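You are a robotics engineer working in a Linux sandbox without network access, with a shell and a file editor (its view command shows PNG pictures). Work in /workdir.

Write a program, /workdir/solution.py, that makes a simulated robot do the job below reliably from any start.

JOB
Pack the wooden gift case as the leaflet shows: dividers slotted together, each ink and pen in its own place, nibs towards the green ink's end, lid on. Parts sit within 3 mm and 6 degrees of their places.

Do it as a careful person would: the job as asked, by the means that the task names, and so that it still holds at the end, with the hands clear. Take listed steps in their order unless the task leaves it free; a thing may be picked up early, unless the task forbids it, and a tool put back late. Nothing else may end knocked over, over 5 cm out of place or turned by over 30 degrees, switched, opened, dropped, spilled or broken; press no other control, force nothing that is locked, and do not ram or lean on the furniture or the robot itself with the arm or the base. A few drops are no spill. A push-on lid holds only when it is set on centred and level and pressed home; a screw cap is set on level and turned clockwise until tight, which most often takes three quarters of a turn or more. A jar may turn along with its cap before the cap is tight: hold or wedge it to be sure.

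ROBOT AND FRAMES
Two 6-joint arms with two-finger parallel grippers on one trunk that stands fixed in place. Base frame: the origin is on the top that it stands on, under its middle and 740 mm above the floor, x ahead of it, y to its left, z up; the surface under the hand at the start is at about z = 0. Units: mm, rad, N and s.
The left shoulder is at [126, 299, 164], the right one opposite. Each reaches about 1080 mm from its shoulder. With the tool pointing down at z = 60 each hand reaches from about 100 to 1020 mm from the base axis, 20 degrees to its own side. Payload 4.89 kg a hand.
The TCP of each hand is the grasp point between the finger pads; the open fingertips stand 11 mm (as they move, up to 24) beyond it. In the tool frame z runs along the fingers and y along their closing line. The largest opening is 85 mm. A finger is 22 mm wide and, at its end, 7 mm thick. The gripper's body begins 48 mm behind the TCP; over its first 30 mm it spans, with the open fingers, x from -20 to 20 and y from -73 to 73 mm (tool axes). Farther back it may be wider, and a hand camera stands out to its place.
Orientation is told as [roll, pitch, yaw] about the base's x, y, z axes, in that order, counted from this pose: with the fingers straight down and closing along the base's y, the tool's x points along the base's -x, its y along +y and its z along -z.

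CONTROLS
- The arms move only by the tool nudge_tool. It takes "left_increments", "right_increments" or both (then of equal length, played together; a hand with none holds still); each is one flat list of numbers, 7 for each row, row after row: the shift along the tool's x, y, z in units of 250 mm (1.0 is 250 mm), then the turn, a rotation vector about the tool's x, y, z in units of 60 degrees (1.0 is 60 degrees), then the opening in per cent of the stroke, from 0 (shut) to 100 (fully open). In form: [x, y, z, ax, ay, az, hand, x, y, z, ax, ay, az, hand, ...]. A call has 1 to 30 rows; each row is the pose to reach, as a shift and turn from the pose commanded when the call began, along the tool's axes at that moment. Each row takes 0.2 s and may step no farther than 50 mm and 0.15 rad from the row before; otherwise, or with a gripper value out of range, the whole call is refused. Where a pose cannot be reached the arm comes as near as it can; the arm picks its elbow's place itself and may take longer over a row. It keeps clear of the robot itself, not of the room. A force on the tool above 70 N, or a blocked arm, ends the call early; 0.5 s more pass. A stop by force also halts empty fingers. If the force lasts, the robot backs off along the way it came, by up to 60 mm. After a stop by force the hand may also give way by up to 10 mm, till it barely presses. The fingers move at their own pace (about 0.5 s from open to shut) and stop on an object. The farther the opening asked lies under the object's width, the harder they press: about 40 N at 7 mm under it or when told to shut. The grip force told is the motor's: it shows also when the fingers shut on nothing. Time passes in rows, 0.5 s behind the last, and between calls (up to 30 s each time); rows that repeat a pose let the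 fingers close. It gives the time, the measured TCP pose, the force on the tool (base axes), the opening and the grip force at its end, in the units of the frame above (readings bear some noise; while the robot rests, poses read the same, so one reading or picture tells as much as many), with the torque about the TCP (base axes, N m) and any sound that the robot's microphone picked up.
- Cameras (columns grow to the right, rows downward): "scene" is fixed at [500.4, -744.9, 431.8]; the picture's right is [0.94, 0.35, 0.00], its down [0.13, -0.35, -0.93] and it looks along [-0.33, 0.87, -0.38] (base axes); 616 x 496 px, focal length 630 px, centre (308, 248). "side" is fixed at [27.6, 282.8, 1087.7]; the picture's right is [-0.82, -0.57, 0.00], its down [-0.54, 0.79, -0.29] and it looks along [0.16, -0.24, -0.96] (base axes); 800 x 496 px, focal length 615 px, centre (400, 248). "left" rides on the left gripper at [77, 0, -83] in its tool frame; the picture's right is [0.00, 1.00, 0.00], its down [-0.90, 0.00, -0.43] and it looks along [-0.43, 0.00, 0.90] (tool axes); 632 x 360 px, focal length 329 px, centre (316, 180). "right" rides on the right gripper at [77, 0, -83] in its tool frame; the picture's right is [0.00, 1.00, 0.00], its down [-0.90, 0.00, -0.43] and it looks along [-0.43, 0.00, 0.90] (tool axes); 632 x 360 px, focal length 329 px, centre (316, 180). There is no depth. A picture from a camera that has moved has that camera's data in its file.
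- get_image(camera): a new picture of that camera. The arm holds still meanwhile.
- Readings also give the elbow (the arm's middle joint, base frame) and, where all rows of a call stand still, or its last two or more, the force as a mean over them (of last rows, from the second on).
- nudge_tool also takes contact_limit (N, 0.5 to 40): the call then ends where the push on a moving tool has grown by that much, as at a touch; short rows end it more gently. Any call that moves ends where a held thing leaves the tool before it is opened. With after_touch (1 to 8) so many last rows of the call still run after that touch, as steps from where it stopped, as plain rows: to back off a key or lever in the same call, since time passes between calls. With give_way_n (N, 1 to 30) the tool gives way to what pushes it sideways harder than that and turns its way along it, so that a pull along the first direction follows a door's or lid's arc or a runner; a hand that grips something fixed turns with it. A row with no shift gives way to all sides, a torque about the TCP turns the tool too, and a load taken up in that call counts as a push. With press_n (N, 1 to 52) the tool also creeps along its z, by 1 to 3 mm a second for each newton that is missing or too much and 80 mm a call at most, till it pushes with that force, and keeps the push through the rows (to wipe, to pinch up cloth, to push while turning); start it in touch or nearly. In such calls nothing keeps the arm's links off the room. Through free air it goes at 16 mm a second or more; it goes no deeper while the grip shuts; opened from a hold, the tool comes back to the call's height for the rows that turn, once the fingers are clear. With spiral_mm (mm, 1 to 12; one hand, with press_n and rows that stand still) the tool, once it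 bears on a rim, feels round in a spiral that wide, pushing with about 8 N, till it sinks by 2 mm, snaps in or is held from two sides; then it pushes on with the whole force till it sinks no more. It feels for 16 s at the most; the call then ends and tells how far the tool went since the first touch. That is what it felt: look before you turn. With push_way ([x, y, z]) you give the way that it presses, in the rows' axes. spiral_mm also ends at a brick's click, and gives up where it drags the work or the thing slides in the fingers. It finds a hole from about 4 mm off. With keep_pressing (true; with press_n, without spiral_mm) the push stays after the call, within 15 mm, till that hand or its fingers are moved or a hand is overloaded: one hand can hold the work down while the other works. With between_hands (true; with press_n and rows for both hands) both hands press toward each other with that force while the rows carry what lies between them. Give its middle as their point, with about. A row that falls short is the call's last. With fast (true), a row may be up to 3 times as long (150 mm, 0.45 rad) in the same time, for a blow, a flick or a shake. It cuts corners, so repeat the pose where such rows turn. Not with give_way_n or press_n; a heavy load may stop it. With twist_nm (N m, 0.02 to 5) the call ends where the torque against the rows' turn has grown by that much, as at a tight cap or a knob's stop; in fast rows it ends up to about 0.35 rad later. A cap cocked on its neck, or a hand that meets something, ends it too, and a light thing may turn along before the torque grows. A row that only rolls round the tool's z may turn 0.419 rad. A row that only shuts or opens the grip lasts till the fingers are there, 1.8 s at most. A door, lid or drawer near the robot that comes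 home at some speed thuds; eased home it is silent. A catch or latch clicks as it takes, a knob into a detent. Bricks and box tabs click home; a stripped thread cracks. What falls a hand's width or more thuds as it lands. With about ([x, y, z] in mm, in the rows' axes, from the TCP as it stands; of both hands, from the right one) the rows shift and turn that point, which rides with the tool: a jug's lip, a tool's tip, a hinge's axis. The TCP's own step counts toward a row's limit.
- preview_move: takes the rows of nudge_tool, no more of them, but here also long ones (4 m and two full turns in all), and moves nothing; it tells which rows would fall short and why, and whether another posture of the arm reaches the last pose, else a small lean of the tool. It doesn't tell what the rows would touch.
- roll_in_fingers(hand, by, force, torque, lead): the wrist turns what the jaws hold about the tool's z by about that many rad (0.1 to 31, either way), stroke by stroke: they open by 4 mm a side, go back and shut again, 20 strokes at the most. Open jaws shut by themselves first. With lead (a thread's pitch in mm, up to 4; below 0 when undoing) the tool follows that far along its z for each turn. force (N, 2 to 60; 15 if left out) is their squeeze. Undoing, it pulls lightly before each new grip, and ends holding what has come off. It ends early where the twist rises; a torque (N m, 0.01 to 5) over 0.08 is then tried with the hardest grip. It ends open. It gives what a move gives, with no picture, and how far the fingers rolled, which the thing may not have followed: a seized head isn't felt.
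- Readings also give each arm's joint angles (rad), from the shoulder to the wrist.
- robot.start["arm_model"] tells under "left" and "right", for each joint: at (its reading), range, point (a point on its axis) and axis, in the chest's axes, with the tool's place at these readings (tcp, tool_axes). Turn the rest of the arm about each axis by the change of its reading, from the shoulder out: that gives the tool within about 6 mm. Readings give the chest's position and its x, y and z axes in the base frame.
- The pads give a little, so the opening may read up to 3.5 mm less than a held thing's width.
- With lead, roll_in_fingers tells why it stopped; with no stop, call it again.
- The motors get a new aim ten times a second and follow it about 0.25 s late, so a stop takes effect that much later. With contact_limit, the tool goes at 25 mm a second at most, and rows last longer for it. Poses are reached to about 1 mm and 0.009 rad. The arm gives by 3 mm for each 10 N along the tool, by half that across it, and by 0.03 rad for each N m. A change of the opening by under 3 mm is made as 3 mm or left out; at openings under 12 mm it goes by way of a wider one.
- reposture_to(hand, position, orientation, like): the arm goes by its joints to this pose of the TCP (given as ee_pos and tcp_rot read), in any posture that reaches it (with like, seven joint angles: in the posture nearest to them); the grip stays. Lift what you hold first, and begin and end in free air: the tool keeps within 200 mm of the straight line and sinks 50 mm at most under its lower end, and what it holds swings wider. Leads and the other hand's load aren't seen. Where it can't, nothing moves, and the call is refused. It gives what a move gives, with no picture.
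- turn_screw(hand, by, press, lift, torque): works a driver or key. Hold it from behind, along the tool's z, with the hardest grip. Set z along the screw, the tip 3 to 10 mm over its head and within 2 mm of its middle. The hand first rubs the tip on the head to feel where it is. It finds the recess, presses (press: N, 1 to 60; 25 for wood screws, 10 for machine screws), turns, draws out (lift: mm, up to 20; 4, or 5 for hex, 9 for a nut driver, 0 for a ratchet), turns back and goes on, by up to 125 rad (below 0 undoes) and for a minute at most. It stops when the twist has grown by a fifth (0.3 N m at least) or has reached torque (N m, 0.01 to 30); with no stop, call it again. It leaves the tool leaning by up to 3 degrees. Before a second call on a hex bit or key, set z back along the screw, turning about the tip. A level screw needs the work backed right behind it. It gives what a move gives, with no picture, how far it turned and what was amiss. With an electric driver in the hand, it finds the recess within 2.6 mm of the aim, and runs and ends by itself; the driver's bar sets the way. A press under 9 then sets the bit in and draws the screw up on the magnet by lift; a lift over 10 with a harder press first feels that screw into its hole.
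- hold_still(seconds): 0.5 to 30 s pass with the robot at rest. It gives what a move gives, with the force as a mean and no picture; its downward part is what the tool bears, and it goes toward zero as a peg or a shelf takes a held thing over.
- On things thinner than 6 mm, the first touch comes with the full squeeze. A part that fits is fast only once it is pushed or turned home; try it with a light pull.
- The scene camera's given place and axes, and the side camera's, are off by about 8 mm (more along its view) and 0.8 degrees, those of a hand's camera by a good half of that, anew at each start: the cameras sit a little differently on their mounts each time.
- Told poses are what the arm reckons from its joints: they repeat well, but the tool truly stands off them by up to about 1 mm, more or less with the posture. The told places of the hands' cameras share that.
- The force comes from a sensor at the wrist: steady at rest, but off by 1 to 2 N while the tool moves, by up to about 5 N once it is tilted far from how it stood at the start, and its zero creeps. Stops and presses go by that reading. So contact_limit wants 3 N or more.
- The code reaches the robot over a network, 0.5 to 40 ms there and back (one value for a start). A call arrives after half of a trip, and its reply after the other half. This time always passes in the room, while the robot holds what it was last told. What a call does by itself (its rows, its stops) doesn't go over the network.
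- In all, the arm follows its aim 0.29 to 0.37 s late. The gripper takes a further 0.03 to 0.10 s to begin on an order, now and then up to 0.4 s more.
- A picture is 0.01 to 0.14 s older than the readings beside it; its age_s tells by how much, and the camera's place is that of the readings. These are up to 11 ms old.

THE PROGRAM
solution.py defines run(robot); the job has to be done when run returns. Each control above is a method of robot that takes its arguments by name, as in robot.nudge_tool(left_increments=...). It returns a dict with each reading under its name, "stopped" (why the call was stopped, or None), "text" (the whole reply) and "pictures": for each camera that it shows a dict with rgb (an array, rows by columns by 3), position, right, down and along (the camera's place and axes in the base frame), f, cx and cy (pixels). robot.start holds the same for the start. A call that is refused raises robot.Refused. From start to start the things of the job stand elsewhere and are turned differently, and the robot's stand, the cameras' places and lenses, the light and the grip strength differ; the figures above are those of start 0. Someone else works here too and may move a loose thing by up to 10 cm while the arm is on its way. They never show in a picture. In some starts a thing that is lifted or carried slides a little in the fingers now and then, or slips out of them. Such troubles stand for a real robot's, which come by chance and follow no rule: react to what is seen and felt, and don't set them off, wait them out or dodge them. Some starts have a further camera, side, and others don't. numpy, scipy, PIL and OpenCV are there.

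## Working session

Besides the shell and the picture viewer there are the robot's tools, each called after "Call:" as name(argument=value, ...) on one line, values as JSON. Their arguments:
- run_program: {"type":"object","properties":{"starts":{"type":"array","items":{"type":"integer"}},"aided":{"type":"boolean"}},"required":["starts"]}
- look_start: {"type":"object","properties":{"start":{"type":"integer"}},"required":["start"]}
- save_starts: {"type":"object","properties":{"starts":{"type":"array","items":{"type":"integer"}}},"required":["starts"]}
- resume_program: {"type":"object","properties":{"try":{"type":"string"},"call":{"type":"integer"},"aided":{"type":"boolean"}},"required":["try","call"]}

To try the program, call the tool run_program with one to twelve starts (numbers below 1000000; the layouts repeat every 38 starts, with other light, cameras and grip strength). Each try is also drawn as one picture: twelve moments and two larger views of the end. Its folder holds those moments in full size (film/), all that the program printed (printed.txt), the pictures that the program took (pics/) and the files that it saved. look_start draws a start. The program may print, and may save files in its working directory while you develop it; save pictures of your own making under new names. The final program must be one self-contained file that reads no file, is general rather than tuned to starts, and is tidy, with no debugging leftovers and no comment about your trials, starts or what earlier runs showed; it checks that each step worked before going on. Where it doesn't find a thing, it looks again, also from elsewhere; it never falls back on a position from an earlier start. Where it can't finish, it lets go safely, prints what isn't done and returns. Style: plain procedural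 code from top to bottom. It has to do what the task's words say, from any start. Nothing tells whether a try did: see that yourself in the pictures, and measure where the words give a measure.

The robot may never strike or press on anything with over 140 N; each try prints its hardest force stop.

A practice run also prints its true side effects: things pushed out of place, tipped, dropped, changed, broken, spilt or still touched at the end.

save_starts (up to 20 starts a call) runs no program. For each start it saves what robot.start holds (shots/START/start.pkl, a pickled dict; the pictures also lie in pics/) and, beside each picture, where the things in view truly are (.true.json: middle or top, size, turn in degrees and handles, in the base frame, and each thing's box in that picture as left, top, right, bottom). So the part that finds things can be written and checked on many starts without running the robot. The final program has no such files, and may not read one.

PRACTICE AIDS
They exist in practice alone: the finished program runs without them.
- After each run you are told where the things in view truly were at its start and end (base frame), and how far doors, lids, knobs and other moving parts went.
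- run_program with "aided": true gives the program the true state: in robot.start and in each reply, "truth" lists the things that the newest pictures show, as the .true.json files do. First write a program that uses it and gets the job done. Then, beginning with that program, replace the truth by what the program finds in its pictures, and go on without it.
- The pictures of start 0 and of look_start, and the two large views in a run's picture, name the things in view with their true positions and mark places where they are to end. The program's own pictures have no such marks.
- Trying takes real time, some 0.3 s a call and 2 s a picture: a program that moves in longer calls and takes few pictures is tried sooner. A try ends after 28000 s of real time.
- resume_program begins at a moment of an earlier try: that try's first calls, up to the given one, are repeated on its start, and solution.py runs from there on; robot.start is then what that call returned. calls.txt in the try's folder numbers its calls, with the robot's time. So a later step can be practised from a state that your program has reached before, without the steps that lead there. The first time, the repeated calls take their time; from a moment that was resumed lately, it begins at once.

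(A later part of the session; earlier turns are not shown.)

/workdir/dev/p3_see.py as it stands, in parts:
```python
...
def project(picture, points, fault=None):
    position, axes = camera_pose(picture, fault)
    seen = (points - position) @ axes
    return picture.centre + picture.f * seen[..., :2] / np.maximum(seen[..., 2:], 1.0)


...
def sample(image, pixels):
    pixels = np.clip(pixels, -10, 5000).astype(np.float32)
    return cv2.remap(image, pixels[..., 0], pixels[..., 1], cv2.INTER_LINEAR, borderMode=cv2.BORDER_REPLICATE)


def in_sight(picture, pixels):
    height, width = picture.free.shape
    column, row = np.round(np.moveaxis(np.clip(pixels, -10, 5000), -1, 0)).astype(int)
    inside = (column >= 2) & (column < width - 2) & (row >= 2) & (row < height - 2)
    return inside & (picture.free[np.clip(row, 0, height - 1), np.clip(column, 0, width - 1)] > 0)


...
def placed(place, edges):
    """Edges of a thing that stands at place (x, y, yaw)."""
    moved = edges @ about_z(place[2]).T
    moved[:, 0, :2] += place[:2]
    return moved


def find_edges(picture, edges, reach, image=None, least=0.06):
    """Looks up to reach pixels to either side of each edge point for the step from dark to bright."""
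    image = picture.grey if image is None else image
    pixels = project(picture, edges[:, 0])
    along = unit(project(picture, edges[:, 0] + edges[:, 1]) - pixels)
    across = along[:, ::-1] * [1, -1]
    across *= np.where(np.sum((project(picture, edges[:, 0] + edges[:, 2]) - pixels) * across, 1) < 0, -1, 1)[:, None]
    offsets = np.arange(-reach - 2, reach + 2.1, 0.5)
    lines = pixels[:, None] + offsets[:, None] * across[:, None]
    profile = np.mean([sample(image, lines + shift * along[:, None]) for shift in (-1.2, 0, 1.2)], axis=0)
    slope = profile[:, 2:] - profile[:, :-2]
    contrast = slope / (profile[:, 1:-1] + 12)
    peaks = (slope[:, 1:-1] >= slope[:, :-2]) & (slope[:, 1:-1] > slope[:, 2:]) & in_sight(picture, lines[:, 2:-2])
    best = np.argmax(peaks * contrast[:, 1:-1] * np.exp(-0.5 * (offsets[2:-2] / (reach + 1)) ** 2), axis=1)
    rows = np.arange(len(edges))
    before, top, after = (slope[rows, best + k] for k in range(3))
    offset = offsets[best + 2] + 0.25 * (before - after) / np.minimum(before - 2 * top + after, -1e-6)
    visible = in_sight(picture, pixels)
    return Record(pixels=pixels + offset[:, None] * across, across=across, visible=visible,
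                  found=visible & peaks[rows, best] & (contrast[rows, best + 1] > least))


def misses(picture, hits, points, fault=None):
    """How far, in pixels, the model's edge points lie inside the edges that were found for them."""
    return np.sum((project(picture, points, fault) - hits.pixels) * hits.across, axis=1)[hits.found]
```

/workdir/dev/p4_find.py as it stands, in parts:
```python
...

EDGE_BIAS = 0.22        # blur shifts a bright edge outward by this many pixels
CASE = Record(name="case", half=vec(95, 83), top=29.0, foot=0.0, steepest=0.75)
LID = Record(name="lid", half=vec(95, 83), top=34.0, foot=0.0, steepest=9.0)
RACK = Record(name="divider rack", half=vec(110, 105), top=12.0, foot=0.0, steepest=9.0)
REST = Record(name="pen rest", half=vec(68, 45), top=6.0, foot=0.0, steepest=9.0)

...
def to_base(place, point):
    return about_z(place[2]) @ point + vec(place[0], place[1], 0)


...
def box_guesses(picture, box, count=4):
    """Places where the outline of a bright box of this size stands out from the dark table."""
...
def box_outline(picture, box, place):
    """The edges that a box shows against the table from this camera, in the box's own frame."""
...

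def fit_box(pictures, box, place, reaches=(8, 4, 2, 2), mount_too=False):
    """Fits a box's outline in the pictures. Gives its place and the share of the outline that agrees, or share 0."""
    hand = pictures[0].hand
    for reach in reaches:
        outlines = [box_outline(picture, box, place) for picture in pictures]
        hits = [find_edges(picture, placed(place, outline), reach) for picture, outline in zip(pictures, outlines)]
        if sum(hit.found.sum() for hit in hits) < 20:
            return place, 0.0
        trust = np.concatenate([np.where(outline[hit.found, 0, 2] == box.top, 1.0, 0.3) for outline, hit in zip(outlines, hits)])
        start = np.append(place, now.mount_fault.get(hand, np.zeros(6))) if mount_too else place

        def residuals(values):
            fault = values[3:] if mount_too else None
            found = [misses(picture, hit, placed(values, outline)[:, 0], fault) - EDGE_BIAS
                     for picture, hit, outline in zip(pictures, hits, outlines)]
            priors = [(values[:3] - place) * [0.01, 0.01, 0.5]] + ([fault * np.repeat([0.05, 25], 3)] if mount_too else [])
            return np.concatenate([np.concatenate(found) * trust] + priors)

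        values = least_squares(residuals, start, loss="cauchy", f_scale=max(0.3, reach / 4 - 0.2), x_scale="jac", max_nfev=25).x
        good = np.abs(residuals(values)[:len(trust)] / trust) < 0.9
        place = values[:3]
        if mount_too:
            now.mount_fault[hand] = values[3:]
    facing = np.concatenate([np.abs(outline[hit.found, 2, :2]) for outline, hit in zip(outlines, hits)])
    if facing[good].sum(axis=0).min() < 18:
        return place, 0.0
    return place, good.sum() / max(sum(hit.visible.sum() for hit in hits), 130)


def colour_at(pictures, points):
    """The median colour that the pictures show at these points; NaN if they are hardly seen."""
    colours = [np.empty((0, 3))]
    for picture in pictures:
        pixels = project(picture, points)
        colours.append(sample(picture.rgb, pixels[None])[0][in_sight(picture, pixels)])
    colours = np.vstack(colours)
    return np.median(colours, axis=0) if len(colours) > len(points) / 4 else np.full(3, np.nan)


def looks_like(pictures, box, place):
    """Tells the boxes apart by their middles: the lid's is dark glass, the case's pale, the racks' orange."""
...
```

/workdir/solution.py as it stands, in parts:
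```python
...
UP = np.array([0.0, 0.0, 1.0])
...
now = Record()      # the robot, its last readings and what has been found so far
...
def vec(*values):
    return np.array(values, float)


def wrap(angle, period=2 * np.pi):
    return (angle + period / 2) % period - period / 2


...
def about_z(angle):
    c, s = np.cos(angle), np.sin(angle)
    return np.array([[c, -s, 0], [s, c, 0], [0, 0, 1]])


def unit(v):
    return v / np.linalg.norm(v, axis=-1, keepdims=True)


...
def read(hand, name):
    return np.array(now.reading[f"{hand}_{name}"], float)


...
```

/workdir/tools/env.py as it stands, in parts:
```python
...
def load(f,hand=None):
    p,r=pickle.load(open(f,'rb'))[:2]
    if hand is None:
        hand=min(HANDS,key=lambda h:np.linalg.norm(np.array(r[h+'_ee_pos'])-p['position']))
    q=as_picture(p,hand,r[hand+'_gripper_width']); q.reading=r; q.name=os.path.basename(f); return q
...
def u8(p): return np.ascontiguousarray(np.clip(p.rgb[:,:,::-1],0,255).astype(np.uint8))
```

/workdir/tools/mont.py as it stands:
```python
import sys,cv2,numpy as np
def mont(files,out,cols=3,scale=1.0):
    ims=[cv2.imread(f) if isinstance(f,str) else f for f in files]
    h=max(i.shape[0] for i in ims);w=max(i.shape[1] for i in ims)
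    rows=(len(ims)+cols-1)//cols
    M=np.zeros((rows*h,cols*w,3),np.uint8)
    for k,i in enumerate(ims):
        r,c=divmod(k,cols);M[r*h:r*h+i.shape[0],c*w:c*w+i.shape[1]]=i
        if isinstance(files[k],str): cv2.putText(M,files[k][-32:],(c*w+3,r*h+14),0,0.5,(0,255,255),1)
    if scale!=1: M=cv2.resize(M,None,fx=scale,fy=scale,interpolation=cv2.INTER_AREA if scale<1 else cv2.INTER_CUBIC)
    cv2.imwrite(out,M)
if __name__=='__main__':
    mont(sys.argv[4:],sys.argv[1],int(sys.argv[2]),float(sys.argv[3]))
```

View /workdir/view/a.png

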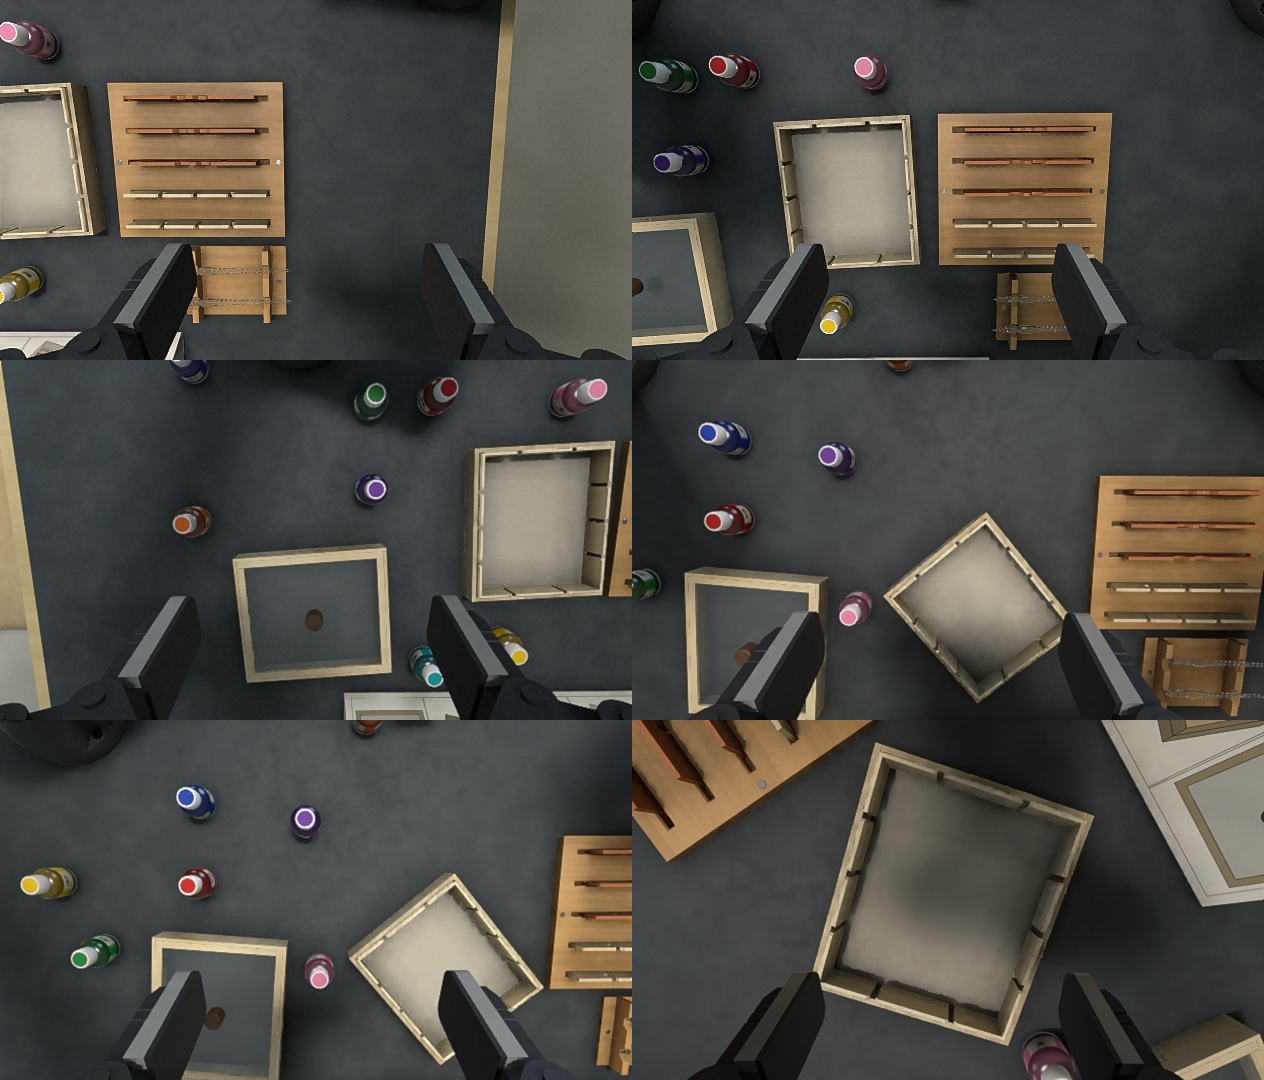

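View /workdir/start0/pics/000_side.png

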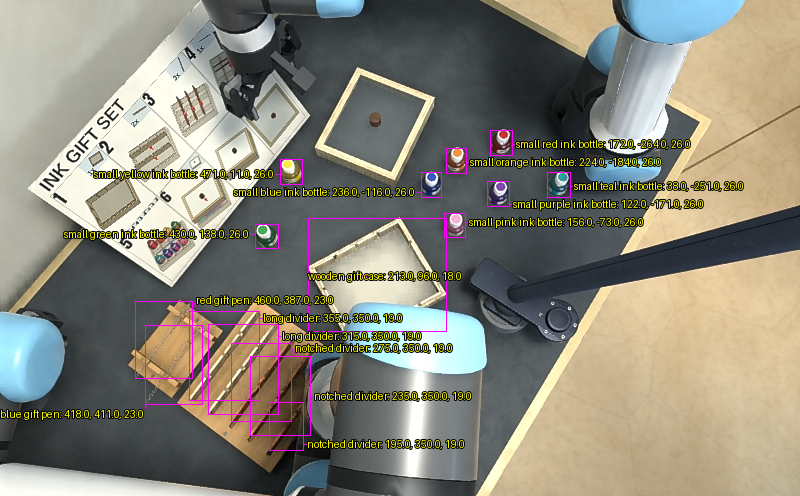

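```bash
cd /workdir; python - <<'E'
import re
s=open('dev/p4_find.py').read()
s=s.replace('half=vec(110, 105), top=12.0','half=vec(110, 100), top=12.0').replace('half=vec(68, 45), top=6.0','half=vec(70, 50), top=6.0')
a=s.index('def fit_box('); 
s=s[:a]+'''def fit_box(pictures, box, place, reaches=(8, 4, 2, 2), mount_too=False):
    """Fits a box's outline in the pictures, and if asked the camera's mount. Tells what share of the outline agrees."""
    fit = Record(place=place, share=0.0, fault=now.mount_fault.get(pictures[0].hand, np.zeros(6)))
    for reach in reaches:
        mount = fit.fault if mount_too else None
        outlines = [box_outline(picture, box, fit.place) for picture in pictures]
        hits = [find_edges(picture, placed(fit.place, outline), reach, fault=mount)
                for picture, outline in zip(pictures, outlines)]
        used = np.vstack([outline[hit.found] for outline, hit in zip(outlines, hits)])
        if len(used) < 20:
            return fit
        trust = np.where(used[:, 0, 2] == box.top, 1.0, 0.3)

        def residuals(values):
            fault = values[3:] if mount_too else None
            found = [misses(picture, hit, placed(values, outline)[:, 0], fault) - EDGE_BIAS
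                     for picture, hit, outline in zip(pictures, hits, outlines)]
            priors = [(values[:3] - fit.place) * [0.01, 0.01, 0.5]] + ([fault * MOUNT_PRIOR] if mount_too else [])
            return np.concatenate([np.concatenate(found) * trust] + priors)

        start = np.append(fit.place, fit.fault) if mount_too else fit.place
        values = least_squares(residuals, start, loss="cauchy", f_scale=max(0.3, reach / 4 - 0.2), x_scale="jac", max_nfev=25).x
        good = np.abs(residuals(values)[:len(trust)] / trust) < 0.9
        fit.place, fit.fault = values[:3], values[3:] if mount_too else fit.fault
    if np.abs(used[good, 2, :2]).sum(axis=0).min() >= 18:
        fit.share = good.sum() / max(sum(hit.visible.sum() for hit in hits), 0.55 * len(outlines[0]))
    return fit


def colour_at(picture, points):
    """The median colour that the picture shows at these points; NaN if they are hardly seen."""
    pixels = project(picture, points)
    colours = sample(picture.rgb, pixels[None])[0][in_sight(picture, pixels)]
    return np.median(colours, axis=0) if len(colours) > len(points) / 4 else np.full(3, np.nan)


def looks_like(picture, box, place):
    """Tells the boxes apart by their middles: the lid's is dark glass, the empty case's pale, the racks' orange."""
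    spread = np.array([[x, y, 0] for x in np.linspace(-0.7, 0.7, 11) for y in np.linspace(-0.7, 0.7, 11)])
    inner = colour_at(picture, to_base(place, spread * np.append(box.half, 0) + 8 * UP))
    outline = placed(place, box_outline(picture, box, place))
    rim = colour_at(picture, outline[:, 0] * [1, 1, 0] + box.top * UP + 3 * outline[:, 2])
    if box is LID:
        return inner[0] < 0.55 * rim[0]
    if box is CASE:
        return inner[0] > 0.55 * rim[0] and inner[2] > 0.62 * inner[0] and rim[2] < 0.93 * rim[0]
    return inner[2] < 0.62 * inner[0]


def find_box(pictures, box):
    """The box's place from pictures that may show it anywhere, or None."""
    best, best_share = None, 0.6
    for picture in pictures:
        for guess in box_guesses(picture, box):
            fit = fit_box([picture], box, guess, mount_too=picture.hand not in now.mount_fault)
            if fit.share > best_share and looks_like(picture, box, fit.place):
                best, best_share = fit.place, fit.share
        if best_share > 0.85:
            break
    return best
'''
s=s.replace('''EDGE_BIAS = 0.22 ''','''MOUNT_PRIOR = np.repeat([0.08, 40.0], 3)
EDGE_BIAS = 0.22 ''')
s=s.replace("return about_z(place[2]) @ point + vec(place[0], place[1], 0)","return point @ about_z(place[2]).T + vec(place[0], place[1], 0)")
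open('dev/p4_find.py','w').write(s)
s=open('dev/p3_see.py').read()
s=s.replace("def find_edges(picture, edges, reach, image=None, least=0.06):","def find_edges(picture, edges, reach, image=None, least=0.06, fault=None):")
s=s.replace("""    pixels = project(picture, edges[:, 0])
    along = unit(project(picture, edges[:, 0] + edges[:, 1]) - pixels)
    across = along[:, ::-1] * [1, -1]
    across *= np.where(np.sum((project(picture, edges[:, 0] + edges[:, 2]) - pixels) * across, 1) < 0, -1, 1)[:, None]
""","""    pixels = project(picture, edges[:, 0], fault)
    along, brighter = (project(picture, edges[:, 0] + edges[:, k], fault) - pixels for k in (1, 2))
    along /= np.linalg.norm(along, axis=1, keepdims=True) + 1e-9
    across = along[:, ::-1] * [1, -1]
    across *= np.where(np.sum(brighter * across, 1) < 0, -1, 1)[:, None]
""")
open('dev/p3_see.py','w').write(s)
E
cat > /tmp/t2.py <<'E'
exec(open('/workdir/tools/env.py').read())
import time
F={}
for s in (1,3,6,7,8,10,17,25):
    d=f'runs/006_start{s}/'; T=pickle.load(open(d+'truth.pk','rb')); c=T['wooden gift case']; now.mount_fault={}
    t=time.time()
    S=[load(d+n+'.pkl') for n in('sL0','sL1','sR0','sR1','sR2','sR3')]
    g=find_box(S,CASE); t=time.time()-t
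    out=f'{s}: coarse {(g[:2]-c["centre"][:2]).round(1)} {np.degrees(wrap(g[2]-np.radians(c["yaw"]),np.pi)):.1f} t{t:.1f}'
    for h in 'lr':
        P=[load(f) for f in sorted(glob.glob(d+f'c{h}?.pkl'))]
        if not P: continue
        fit=fit_box(P,CASE,g,(10,6,3,2,2),True); pl=fit.place; f=now.mount_fault[P[0].hand]=fit.fault
        sp=np.array([fit_box([p],CASE,pl,(2,2)).place-pl for p in P])
        out+=f'\n   {h} n{len(P)} {(pl[:2]-c["centre"][:2]).round(2)} {np.degrees(pl[2]):.2f} ({c["yaw"]}) sh{fit.share:.2f} fault {f[:3].round(1)} {(f[3:]*1e3).round(1)} spread {abs(sp[:,:2]).max():.2f} {np.degrees(abs(sp[:,2]).max()):.2f}'
    F[s]=dict(now.mount_fault)
    for b in (RACK,REST,LID):
        t=time.time(); g=find_box(S if b is not LID else S[2:],b); out+=f'\n   {b.name} {None if g is None else (g*[1,1,57.3]).round(1)} t{time.time()-t:.1f}'
    print(out)
pickle.dump(F,open('/tmp/F.pk','wb'))
E
python /tmp/t2.py; grep -n "c{\|cl\|cr" solution.py | tail -8
```

```text
1: coarse [  4.5 -24.9] -0.2 t0.4
   l n7 [  0.78 -12.92] 3.28 (3.0) sh0.53 fault [ 2.7 -1.4 -5.9] [ 2.7 -0.7 -7.2] spread 1.21 0.03
   r n7 [  0.99 -18.31] 2.90 (3.0) sh0.52 fault [ 1.2  1.7 -3.4] [-1.6  0.5  1.8] spread 2.50 0.04
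   divider rack [324.2 100.6  90.5] t0.5
   pen rest [ 3.548e+02  1.637e+02 -1.000e-01] t1.4
   lid [ 441.3 -401.7   94.1] t0.3
3: coarse [ -5.1 -21.3] -0.7 t0.4
   l n7 [ -3.41 -15.21] 166.39 (-13.0) sh0.50 fault [1.8 2.9 5.6] [ 2.8 -5.2  5.3] spread 2.45 0.05
   r n7 [ -3.34 -16.19] 166.19 (-13.0) sh0.53 fault [7.1 4.9 7.2] [-5.5 -7.4  4.3] spread 2.34 0.05
   divider rack [326.2 350.5  89.8] t0.3
   pen rest None t2.1
   lid [ 487.4 -228.2   55.6] t0.3
6: coarse [-6.1 20.9] -0.6 t1.5
   l n7 [-3.43 15.66] 104.89 (-74.0) sh0.58 fault [ 2.  -2.4 -3.3] [ 0.   8.7 15.1] spread 1.80 0.06
   divider rack [326.9 400.2  89.2] t0.3
   pen rest [382.6 366.7  89.1] t2.1
   lid [ 462.6 -246.2   -0.6] t0.8
7: coarse [ 1.7 -2.9] -0.5 t0.3
   l n7 [0.42 0.1 ] 157.39 (158.0) sh0.99 fault [ 3.3 -1.   8.4] [-7.5  1.4  3.4] spread 0.28 0.05
   r n7 [-0.33  0.55] 158.26 (158.0) sh1.00 fault [ 1.2 -2.2  3.4] [ 0.9 -2.8 -8.8] spread 0.25 0.07
   divider rack [326.3 400.5  89.6] t0.3
   pen rest [381.  368.9  89.6] t1.7
   lid [ 486.  -193.5   76.2] t1.1
8: coarse [3.8 1.8] -0.5 t0.7
   l n7 [-0.08 -0.33] 114.80 (115.0) sh1.00 fault [-1.7 -4.6  4.4] [-3.3  1.5 -5.9] spread 0.18 0.03
   r n7 [-0.35  0.16] 114.83 (115.0) sh1.00 fault [ 2.2 -1.5 -0.8] [-4.   2.3  7.7] spread 0.22 0.03
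   divider rack [324.9 299.3  90.3] t0.3
   pen rest [376.2 269.6  89.9] t1.6
   lid [ 436.8 -248.3   92.3] t1.1
10: coarse [-2.6  1.1] -0.3 t0.7
   l n7 [-1.14 -0.16] 173.07 (173.0) sh1.00 fault [-1.6  0.5 -0.6] [-6.1  0.3 -7.3] spread 0.07 0.03
   r n7 [-0.47  0.51] 172.44 (173.0) sh1.00 fault [ 1.7 -1.6 -2.7] [  4.8 -13.3   8. ] spread 0.21 0.02
   divider rack [324.6 199.1  90.3] t0.3
   pen rest [489.6 240.   90.4] t1.5
   lid [ 449.7 -441.8   16.8] t0.3
17: coarse [  9.8 -11.5] -0.5 t0.3
   l n7 [ 11.42 -13.23] 39.86 (-140.0) sh0.54 fault [ 1.5 -4.1  0.4] [-1.6  0.5 -5.8] spread 0.41 0.04
   r n7 [ 13.8  -16.35] 39.20 (-140.0) sh0.48 fault [-1.7 -2.5 -0.4] [ 7.8 -0.4 13. ] spread 2.60 0.04
   divider rack [325.2 299.8  90. ] t0.3
   pen rest [297.  249.   -0.4] t1.7
   lid [ 449.8 -250.2  174.8] t0.3
25: coarse [-0.2  2.4] 0.1 t0.3
   l n7 [-0.4   0.47] 171.27 (-8.0) sh1.00 fault [-0.7 -1.2 12. ] [-2.  -6.7 14.2] spread 0.17 0.03
   r n7 [-0.33  0.37] 172.48 (-8.0) sh1.00 fault [-1.  -0.9  0.1] [-2.2 -1.2  2.8] spread 0.19 0.04
   divider rack [332.3 408.9  88.7] t1.5
   pen rest [384.  367.9  88.5] t1.6
   lid [ 490. -223.   33.] t0.3
310:    return inside & (picture.free[np.clip(row, 0, height - 1), np.clip(column, 0, width - 1)] > 0)
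333:    across = along[:, ::-1] * [1, -1]
334:    across *= np.where(np.sum((project(picture, edges[:, 0] + edges[:, 2]) - pixels) * across, 1) < 0, -1, 1)[:, None]
336:    lines = pixels[:, None] + offsets[:, None] * across[:, None]
346:    return Record(pixels=pixels + offset[:, None] * across, across=across, visible=visible,
352:    return np.sum((project(picture, points, fault) - hits.pixels) * hits.across, axis=1)[hits.found]
365:    c=clearance(hand,p,R,idle_balls(hand))
386:            lookat(hand,[cx,cy,29],dist,np.degrees(h)+dy,sl,f'c{hand[0]}{k}')
```

```bash
cd /workdir; cat >> tools/env.py <<'E'
def draw(im,p,pts,col,fault=None,s=1):
    for q in project(p,np.asarray(pts),fault): cv2.circle(im,(int(round((q[0]+.5)*s-.5)),int(round((q[1]+.5)*s-.5))),1,col,-1)
    return im
E
cat > /tmp/t3.py <<'E'
exec(open('/workdir/tools/env.py').read())
ims=[]
for s,n in ((1,'sL0'),(1,'sL1'),(3,'sL1'),(17,'sL1')):
    p=load(f'runs/006_start{s}/{n}.pkl'); im=u8(p)
    for g,col in zip(box_guesses(p,CASE),((0,0,255),(0,255,0),(255,0,0),(0,255,255))):
        fit=fit_box([p],CASE,g,mount_too=True); print(s,n,g.round(1),fit.place.round(1),round(fit.share,2),fit.fault.round(3),looks_like(p,CASE,fit.place))
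        draw(im,p,placed(fit.place,box_outline(p,CASE,fit.place))[:,0],col,fit.fault)
    ims.append(im)
mont(ims,'view/a.png',2)
E
python /tmp/t3.py
```

```text
1 sL0 [325.7  87.    0. ] [325.8  81.2   0. ] 0.71 [-2.100e-02  2.400e-01 -2.237e+00  2.000e-03 -4.000e-03 -0.000e+00] False
1 sL0 [315.9  97.7   1.6] [313.2  90.7   1.6] 0.75 [-0.01  -0.016  0.127  0.004 -0.012 -0.001] False
1 sL0 [ 339.7 -153.7    1.6] [ 340.  -150.9    1.6] 0.98 [ 5.000e-03 -2.660e-01  3.024e+00  2.000e-03 -1.000e-03 -0.000e+00] True
1 sL0 [ 3.318e+02 -1.404e+02  1.000e-01] [ 330.5 -146.9    0. ] 1.0 [-5.000e-03  2.330e-01 -6.648e+00 -0.000e+00 -2.000e-03 -0.000e+00] True
1 sL1 [325.8  72.4   0. ] [324.7  68.    0. ] 0.78 [ 2.000e-03  2.060e-01 -1.674e+00 -0.000e+00 -9.000e-03 -1.000e-03] False
1 sL1 [ 3.286e+02 -1.249e+02  1.000e-01] [ 328.7 -157.9    0. ] 0.96 [ 0.004 -0.062  0.434 -0.001 -0.071 -0.   ] True
1 sL1 [337.7  83.6   1.5] [305.   85.8   1.6] 0.81 [ 2.000e-03  2.000e-01 -9.893e+00  7.300e-02  5.000e-03  0.000e+00] False
1 sL1 [ 336.7 -139.9    1.6] [ 337.1 -136.3    1.6] 0.64 [-3.000e-03 -1.860e-01  9.652e+00 -1.000e-03  3.000e-03  0.000e+00] True
3 sL1 [390.7 107.1   2.9] [371.1 111.5   2.9] 0.98 [-2.000e-03  2.710e-01 -3.835e+00  4.500e-02  1.200e-02  0.000e+00] True
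3 sL1 [321.9 334.    0. ] [319.5 325.9   0. ] 1.0 [ 1.300e-02 -2.270e-01  7.533e+00  1.000e-03 -7.000e-03 -1.000e-03] False
3 sL1 [333.8 346.9   1.6] [326.8 330.7   1.6] 0.95 [ 1.3000e-02 -8.6000e-02  2.4161e+01  3.0000e-03 -3.0000e-03 -0.0000e+00] False
3 sL1 [403.8 117.4   1.3] [376.2 123.4   1.3] 0.8 [ 4.0000e-03 -1.7300e-01  1.1332e+01  5.4000e-02  1.9000e-02  0.0000e+00] False
17 sL1 [401.3  42.8   0.7] [401.9  43.7   0.7] 0.85 [ 0.011 -0.168  1.369 -0.004  0.003  0.   ] True
17 sL1 [327.3 278.5   0. ] [326.2 270.4  -0. ] 1.0 [-2.000e-03 -1.600e-01  1.237e+00  1.000e-03 -1.200e-02 -0.000e+00] False
17 sL1 [340.5 289.7   1.5] [337.1 287.5   1.6] 0.95 [-7.000e-03 -2.530e-01  5.391e+00  3.000e-03  1.000e-03  0.000e+00] False
17 sL1 [384.1  44.1   2.2] [389.   45.3   2.3] 0.63 [ 8.000e-03  2.430e-01 -2.537e+00 -4.000e-03 -1.000e-03 -0.000e+00] True
```

View /workdir/view/a.png

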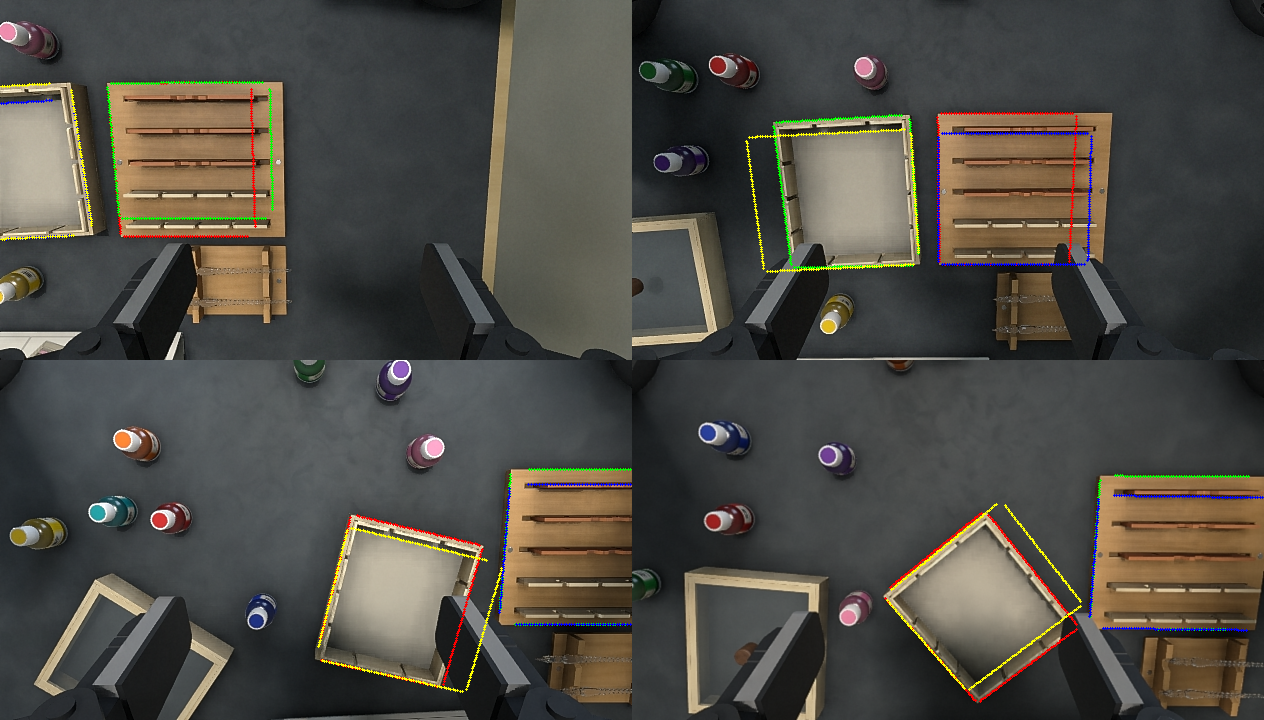

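```bash
cd /workdir; python - <<'E'
s=open('dev/p3_see.py').read()
s=s.rstrip()+'''


def solve(misfit, values, likely, firmness, softness, rounds=6):
    """Robust least squares; firmness ties each value to its likely one."""
    for _ in range(rounds):
        miss = misfit(values)
        slopes = np.array([(misfit(values + step) - miss) * 1e4 for step in np.eye(len(values)) / 1e4])
        weighted = slopes / (1 + (miss / softness) ** 2)
        values = values - np.linalg.solve(weighted @ slopes.T + np.diag(firmness ** 2),
                                          weighted @ miss + firmness ** 2 * (values - likely))
    return values

'''
open('dev/p3_see.py','w').write(s)
s=open('dev/p4_find.py').read()
a=s.index('def fit_box('); b=s.index('def colour_at')
s=s[:a]+'''def fit_box(pictures, box, place, reaches=(8, 4, 2, 2), mount_too=False):
    """Fits a box's outline in the pictures, and if asked the camera's mount. Tells what share of the outline agrees."""
    values = np.append(place, now.mount_fault.get(pictures[0].hand, np.zeros(6))) if mount_too else place
    firmness = np.append([0.01, 0.01, 0.5], MOUNT_FIRMNESS)[:len(values)]
    for reach in reaches:
        outlines = [box_outline(picture, box, values) for picture in pictures]
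        hits = [find_edges(picture, placed(values, outline), reach, fault=values[3:] if mount_too else None)
                for picture, outline in zip(pictures, outlines)]
        used = np.vstack([outline[hit.found] for outline, hit in zip(outlines, hits)])
        trust = np.where(used[:, 0, 2] == box.top, 1.0, 0.3)

        def misfit(tried):
            return trust * np.concatenate([misses(picture, hit, to_base(tried, outline[:, 0]), tried[3:] if mount_too else None)
                                           - EDGE_BIAS for picture, hit, outline in zip(pictures, hits, outlines)])

        values = solve(misfit, values, values * (np.arange(len(values)) < 3), firmness, max(0.3, reach / 4 - 0.2))
    good = np.abs(misfit(values) / trust) < 0.9
    agreeing = good.sum() * (np.abs(used[good, 2, :2]).sum(axis=0).min() >= 15)
    return Record(place=values[:3], fault=values[3:], share=agreeing / max(sum(hit.visible.sum() for hit in hits), 1),
                  cover=agreeing / sum(map(len, outlines)))


'''+s[b:]
a=s.index('def find_box(')
s=s[:a]+'''def find_box(pictures, box):
    """The box's place from pictures that may show it anywhere, or None."""
    best, best_score = None, 0.35
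    for picture in pictures:
        for guess in box_guesses(picture, box):
            fit = fit_box([picture], box, guess, mount_too=picture.hand not in now.mount_fault)
            if fit.share * fit.cover > best_score and looks_like(picture, box, fit.place):
                best, best_score = fit.place, fit.share * fit.cover
        if best_score > 0.85:
            break
    return best
'''
s=s.replace("MOUNT_PRIOR = np.repeat([0.08, 40.0], 3)","MOUNT_FIRMNESS = np.array([0.2, 0.2, 0.12, 90, 90, 90])")
open('dev/p4_find.py','w').write(s)
E
python /tmp/t2.py; sed -n '/^def run/,$p' solution.py
```

```text
1: coarse [-1.3 -0.3] 0.0 t1.0
   l n7 [ 0.03 -0.05] 3.22 (3.0) sh1.00 fault [ 3.  -1.6 -5.9] [ 2.3 -1.6 -6.4] spread 0.09 0.01
   r n7 [0.09 0.07] 3.40 (3.0) sh1.00 fault [ 0.9  0.8 -3.3] [-4.9  2.  -6.8] spread 0.16 0.05
   divider rack [324.3 100.4  90.5] t0.5
   pen rest [353.1 164.5   0.5] t1.2
   lid [ 442.1 -400.6   94.6] t0.2
3: coarse [-4.   6.5] -0.5 t1.5
   l n7 [0.37 0.44] 166.35 (-13.0) sh1.00 fault [1.9 2.7 5.5] [ 2.  -5.3  6. ] spread 0.21 0.05
   r n7 [-2.35  3.98] 167.70 (-13.0) sh0.34 fault [-8.7 -5.3  5.9] [-17.8  51.9  -9.7] spread 2.35 0.84
   divider rack [326.4 350.5  89.7] t0.3
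   pen rest None t2.0
   lid [ 474.8 -226.4   56.2] t1.2
6: coarse [-5.7 18.5] -0.5 t1.7
   l n7 [-3.55 15.57] 105.37 (-74.0) sh0.58 fault [ 2.  -2.4 -3.3] [0.2 8.5 6.7] spread 1.84 0.05
   divider rack [325.6 399.8  89.7] t2.0
   pen rest [377.3 361.1  89.6] t2.0
   lid [ 462.2 -244.4   -0.7] t1.3
7: coarse [-0.3 -3.2] -0.4 t0.3
   l n7 [0.42 0.1 ] 157.45 (158.0) sh0.99 fault [ 3.3 -1.   8.4] [-7.5  1.4  2.3] spread 0.28 0.05
   r n7 [-0.33  0.55] 158.07 (158.0) sh1.00 fault [ 1.2 -2.1  3.4] [ 1.1 -2.8 -5.4] spread 0.25 0.07
   divider rack [326.1 400.4  89.6] t1.7
   pen rest [380.5 368.9  89.6] t1.9
   lid [ 485.7 -194.1   76. ] t1.2
8: coarse [3.4 1.4] -0.6 t0.7
   l n7 [-0.08 -0.33] 114.68 (115.0) sh1.00 fault [-1.7 -4.6  4.4] [-3.2  1.5 -3.8] spread 0.18 0.04
   r n7 [-0.35  0.16] 114.95 (115.0) sh1.00 fault [ 2.2 -1.5 -0.8] [-4.   2.4  5.7] spread 0.23 0.03
   divider rack [325.  299.4  90.2] t0.3
   pen rest [376.7 341.7  90.2] t1.8
   lid [ 437.  -248.1   92.4] t1.2
10: coarse [-3.4  1.3] -0.3 t0.6
   l n7 [-1.14 -0.16] 172.95 (173.0) sh1.00 fault [-1.6  0.5 -0.7] [-6.   0.2 -5.3] spread 0.07 0.03
   r n7 [-0.47  0.51] 172.66 (173.0) sh1.00 fault [ 1.7 -1.6 -2.7] [  4.8 -13.2   4.2] spread 0.20 0.02
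   divider rack [324.5 199.1  90.2] t0.3
   pen rest [489.6 239.7  90.2] t1.6
   lid [ 449.9 -441.3   17.1] t0.3
17: coarse [5.8 1.5] -0.1 t1.3
   l n7 [ 0.74 -0.47] 39.86 (-140.0) sh1.00 fault [ 1.9 -4.2  0.4] [-1.8 -1.  -6.1] spread 0.16 0.03
   r n7 [ 0.53 -0.07] 39.28 (-140.0) sh0.99 fault [-2.1 -2.9 -0.3] [ 6.7  1.1 11.5] spread 0.13 0.05
   divider rack [325.2 299.6  90. ] t0.3
   pen rest None t1.7
   lid [ 449.9 -249.7  174.9] t0.9
25: coarse [-1.2  3.3] 0.1 t0.3
   l n7 [-0.4   0.46] 171.53 (-8.0) sh0.99 fault [-0.7 -1.2 12. ] [-2.1 -6.6  9.6] spread 0.18 0.03
   r n7 [-0.33  0.37] 172.52 (-8.0) sh1.00 fault [-1.  -0.9  0.1] [-2.2 -1.1  2.1] spread 0.19 0.03
   divider rack [327.5 400.4  89.2] t1.4
   pen rest [378.4 361.3  89.4] t1.3
   lid [ 489.9 -222.9   33.1] t0.9
def run(robot):
    begin(robot)
    T={}
    def note(r):
        t=r['truth']
        for k in (t['things'] if isinstance(t,dict) else t): T[k['name']]=k
    note(robot.start)
    for h in HANDS: go(h,now.aim[h][0]*[1,1,0]+[0,0,350])
    travel('right',vec(330,-700,350),tool_axes(-.7))
    note(over('left',290,250,.3,'sL0')); note(over('left',250,0,.3,'sL1'))
    c=T['wooden gift case']; cx,cy,_=c['centre']
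    def calib(hand):
        h=arm_shape(hand,vec(cx,cy,170),tool_axes(0)).heading
        for k,(dy,dist,sl) in enumerate(((0,270,8),(-90,250,8),(-135,200,3),(0,200,12),(90,250,8),(135,210,15),(45,330,10))):
            lookat(hand,[cx,cy,29],dist,np.degrees(h)+dy,sl,f'c{hand[0]}{k}')
    calib('left')
    b=T['blue gift pen']['centre']; r=T['red gift pen']['centre']; ry=T['long divider']['centre'][1]
    px=(b[0]+r[0])/2
    travel('left',vec(px-60,ry+40,250),tool_axes(0,.2))
    for k,(dist,sl) in enumerate(((230,8),(165,0),(165,15),(170,30))): lookat('left',[px,ry+40,23],dist,0,sl,f'pen{k}')
    lookat('left',[px-165,ry,20],290,0,-5,'rack0')
    travel('left',vec(400,560,350),tool_axes(.6))
    note(over('right',280,-400,.3,'sR0')); note(over('right',250,-120,.3,'sR1')); note(over('right',200,-120,.6,'sR2')); 
    calib('right')
    travel('right',vec(350,-200,330),tool_axes(0,.3))
    note(over('right',350,-560,.7,'sR3'))
    pickle.dump(T,open('truth.pk','wb'))
```

```bash
cd /workdir; ls shots/0 shots/0/pics; python - <<'E'
import json,glob,pickle
T={}
for s in range(38):
    t={}
    for f in glob.glob(f'shots/{s}/pics/*.true.json')+glob.glob(f'shots/{s}/*.true.json'):
        j=json.load(open(f)); j=j['things'] if isinstance(j,dict) else j
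        seen={}
        for k in j:
            key=(k['name'],round(k['centre'][0])) if 'divider' in k['name'] else k['name']
            t[key]=k
    T[s]=t
    st=pickle.load(open(f'shots/{s}/start.pkl','rb'))
    c=t['wooden gift case']
    d=sorted((k[1],t[k]['centre'][1]) for k in t if isinstance(k,tuple))
    print(s,len(t),'case',c['centre'][:2],c['yaw'],'div',d[0],len(d),'L',[round(v) for v in st['left_ee_pos']],'R',[round(v) for v in st['right_ee_pos']],'side' in st['pictures'])
pickle.dump(T,open('/tmp/T.pk','wb')); pickle.dump(T,open('tools/T.pk','wb'))
print(T[0]['blue gift pen'])
E
```

```text
shots/0:
pics
start.pkl

shots/0/pics:
000_left.json
000_left.png
000_left.true.json
000_right.json
000_right.png
000_right.true.json
000_scene.json
000_scene.png
000_scene.true.json
000_side.json
000_side.png
000_side.true.json
0 16 case [213.0, 96.0] 64.0 div (195, 350.0) 5 L [470, 489, 284] R [474, -14, 267] True
1 16 case [326.0, -122.0] 3.0 div (245, 100.0) 5 L [473, -43, 286] R [506, -512, 288] True
2 16 case [300.0, 142.0] 92.0 div (195, 350.0) 5 L [486, 578, 335] R [474, 11, 251] True
3 16 case [391.0, 102.0] -13.0 div (245, 350.0) 5 L [539, 563, 272] R [562, -17, 319] True
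4 16 case [333.0, 62.0] 168.0 div (245, 300.0) 5 L [614, 336, 257] R [548, -121, 291] True
5 16 case [430.0, 47.0] 0.0 div (245, 350.0) 5 L [598, 424, 255] R [551, -106, 265] True
6 16 case [126.0, 176.0] -74.0 div (245, 400.0) 5 L [519, 544, 337] R [474, 40, 303] True
7 16 case [363.0, 156.0] 158.0 div (245, 400.0) 5 L [321, 782, 258] R [474, 24, 320] True
8 16 case [227.0, 42.0] 115.0 div (245, 300.0) 5 L [647, 397, 335] R [539, -155, 325] True
9 16 case [422.0, 52.0] -173.0 div (245, 300.0) 5 L [627, 433, 289] R [534, -173, 278] True
10 16 case [271.0, -24.0] 173.0 div (245, 200.0) 5 L [536, 166, 292] R [575, -370, 262] True
11 16 case [329.0, -15.0] -165.0 div (245, 200.0) 5 L [532, 177, 344] R [600, -309, 270] True
12 16 case [333.0, 127.0] -79.0 div (245, 400.0) 5 L [473, 573, 277] R [471, 60, 288] True
13 16 case [324.0, 19.0] 89.0 div (245, 300.0) 5 L [648, 298, 270] R [663, -273, 272] True
14 16 case [351.0, 171.0] -69.0 div (245, 400.0) 5 L [553, 525, 297] R [557, -68, 258] True
15 16 case [199.0, 75.0] -57.0 div (245, 300.0) 5 L [493, 348, 246] R [526, -196, 338] True
16 16 case [381.0, 31.0] -178.0 div (245, 300.0) 5 L [664, 433, 260] R [540, -155, 320] True
17 16 case [396.0, 45.0] -140.0 div (245, 300.0) 5 L [664, 293, 278] R [595, -216, 309] True
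18 16 case [187.0, 112.0] 42.0 div (245, 350.0) 5 L [545, 421, 338] R [554, -88, 314] True
19 16 case [373.0, 97.0] -1.0 div (245, 350.0) 5 L [589, 447, 318] R [474, 4, 291] True
20 16 case [164.0, 150.0] 113.0 div (245, 400.0) 5 L [464, 579, 245] R [472, 54, 267] True
21 16 case [283.0, 151.0] 85.0 div (245, 400.0) 5 L [580, 387, 252] R [544, -136, 273] True
22 16 case [253.0, 32.0] 26.0 div (245, 300.0) 5 L [543, 284, 300] R [539, -156, 290] True
23 16 case [379.0, -82.0] -98.0 div (245, 200.0) 5 L [548, 119, 339] R [537, -368, 260] True
24 16 case [366.0, -42.0] 94.0 div (245, 300.0) 5 L [509, 238, 292] R [653, -282, 272] True
25 16 case [365.0, 177.0] -8.0 div (245, 400.0) 5 L [549, 550, 272] R [475, 16, 244] True
26 16 case [231.0, 125.0] -172.0 div (245, 350.0) 5 L [606, 340, 308] R [538, -159, 253] True
27 16 case [322.0, -84.0] -170.0 div (245, 200.0) 5 L [643, 73, 247] R [547, -438, 296] True
28 16 case [264.0, -7.0] 89.0 div (195, 250.0) 5 L [622, 342, 328] R [541, -148, 326] True
29 16 case [331.0, 84.0] -92.0 div (245, 300.0) 5 L [526, 196, 345] R [682, -381, 287] True
30 16 case [393.0, 107.0] 54.0 div (245, 400.0) 5 L [520, 499, 267] R [386, 34, 321] True
31 16 case [305.0, 12.0] -12.0 div (245, 250.0) 5 L [524, 202, 256] R [698, -381, 243] True
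32 16 case [321.0, 62.0] -101.0 div (245, 300.0) 5 L [534, 406, 273] R [559, -51, 312] True
33 16 case [197.0, 107.0] -3.0 div (195, 350.0) 5 L [645, 475, 299] R [554, -89, 278] True
34 16 case [407.0, 63.0] -97.0 div (245, 300.0) 5 L [465, 382, 271] R [551, -108, 324] True
35 16 case [452.0, 99.0] 176.0 div (245, 300.0) 5 L [610, 515, 300] R [475, 10, 320] True
36 16 case [417.0, -43.0] -91.0 div (245, 200.0) 5 L [520, 210, 279] R [530, -182, 336] True
37 16 case [413.0, 25.0] -162.0 div (245, 300.0) 5 L [617, 274, 242] R [595, -251, 282] True
{'name': 'blue gift pen', 'centre': [418.0, 411.0, 23.0], 'size': [10.0, 10.0, 158.0], 'yaw': -172.0, 'tilt': 90, 'foot_top_z': [17.0, 28.0], 'box': [157, 45, 316, 58]}
```

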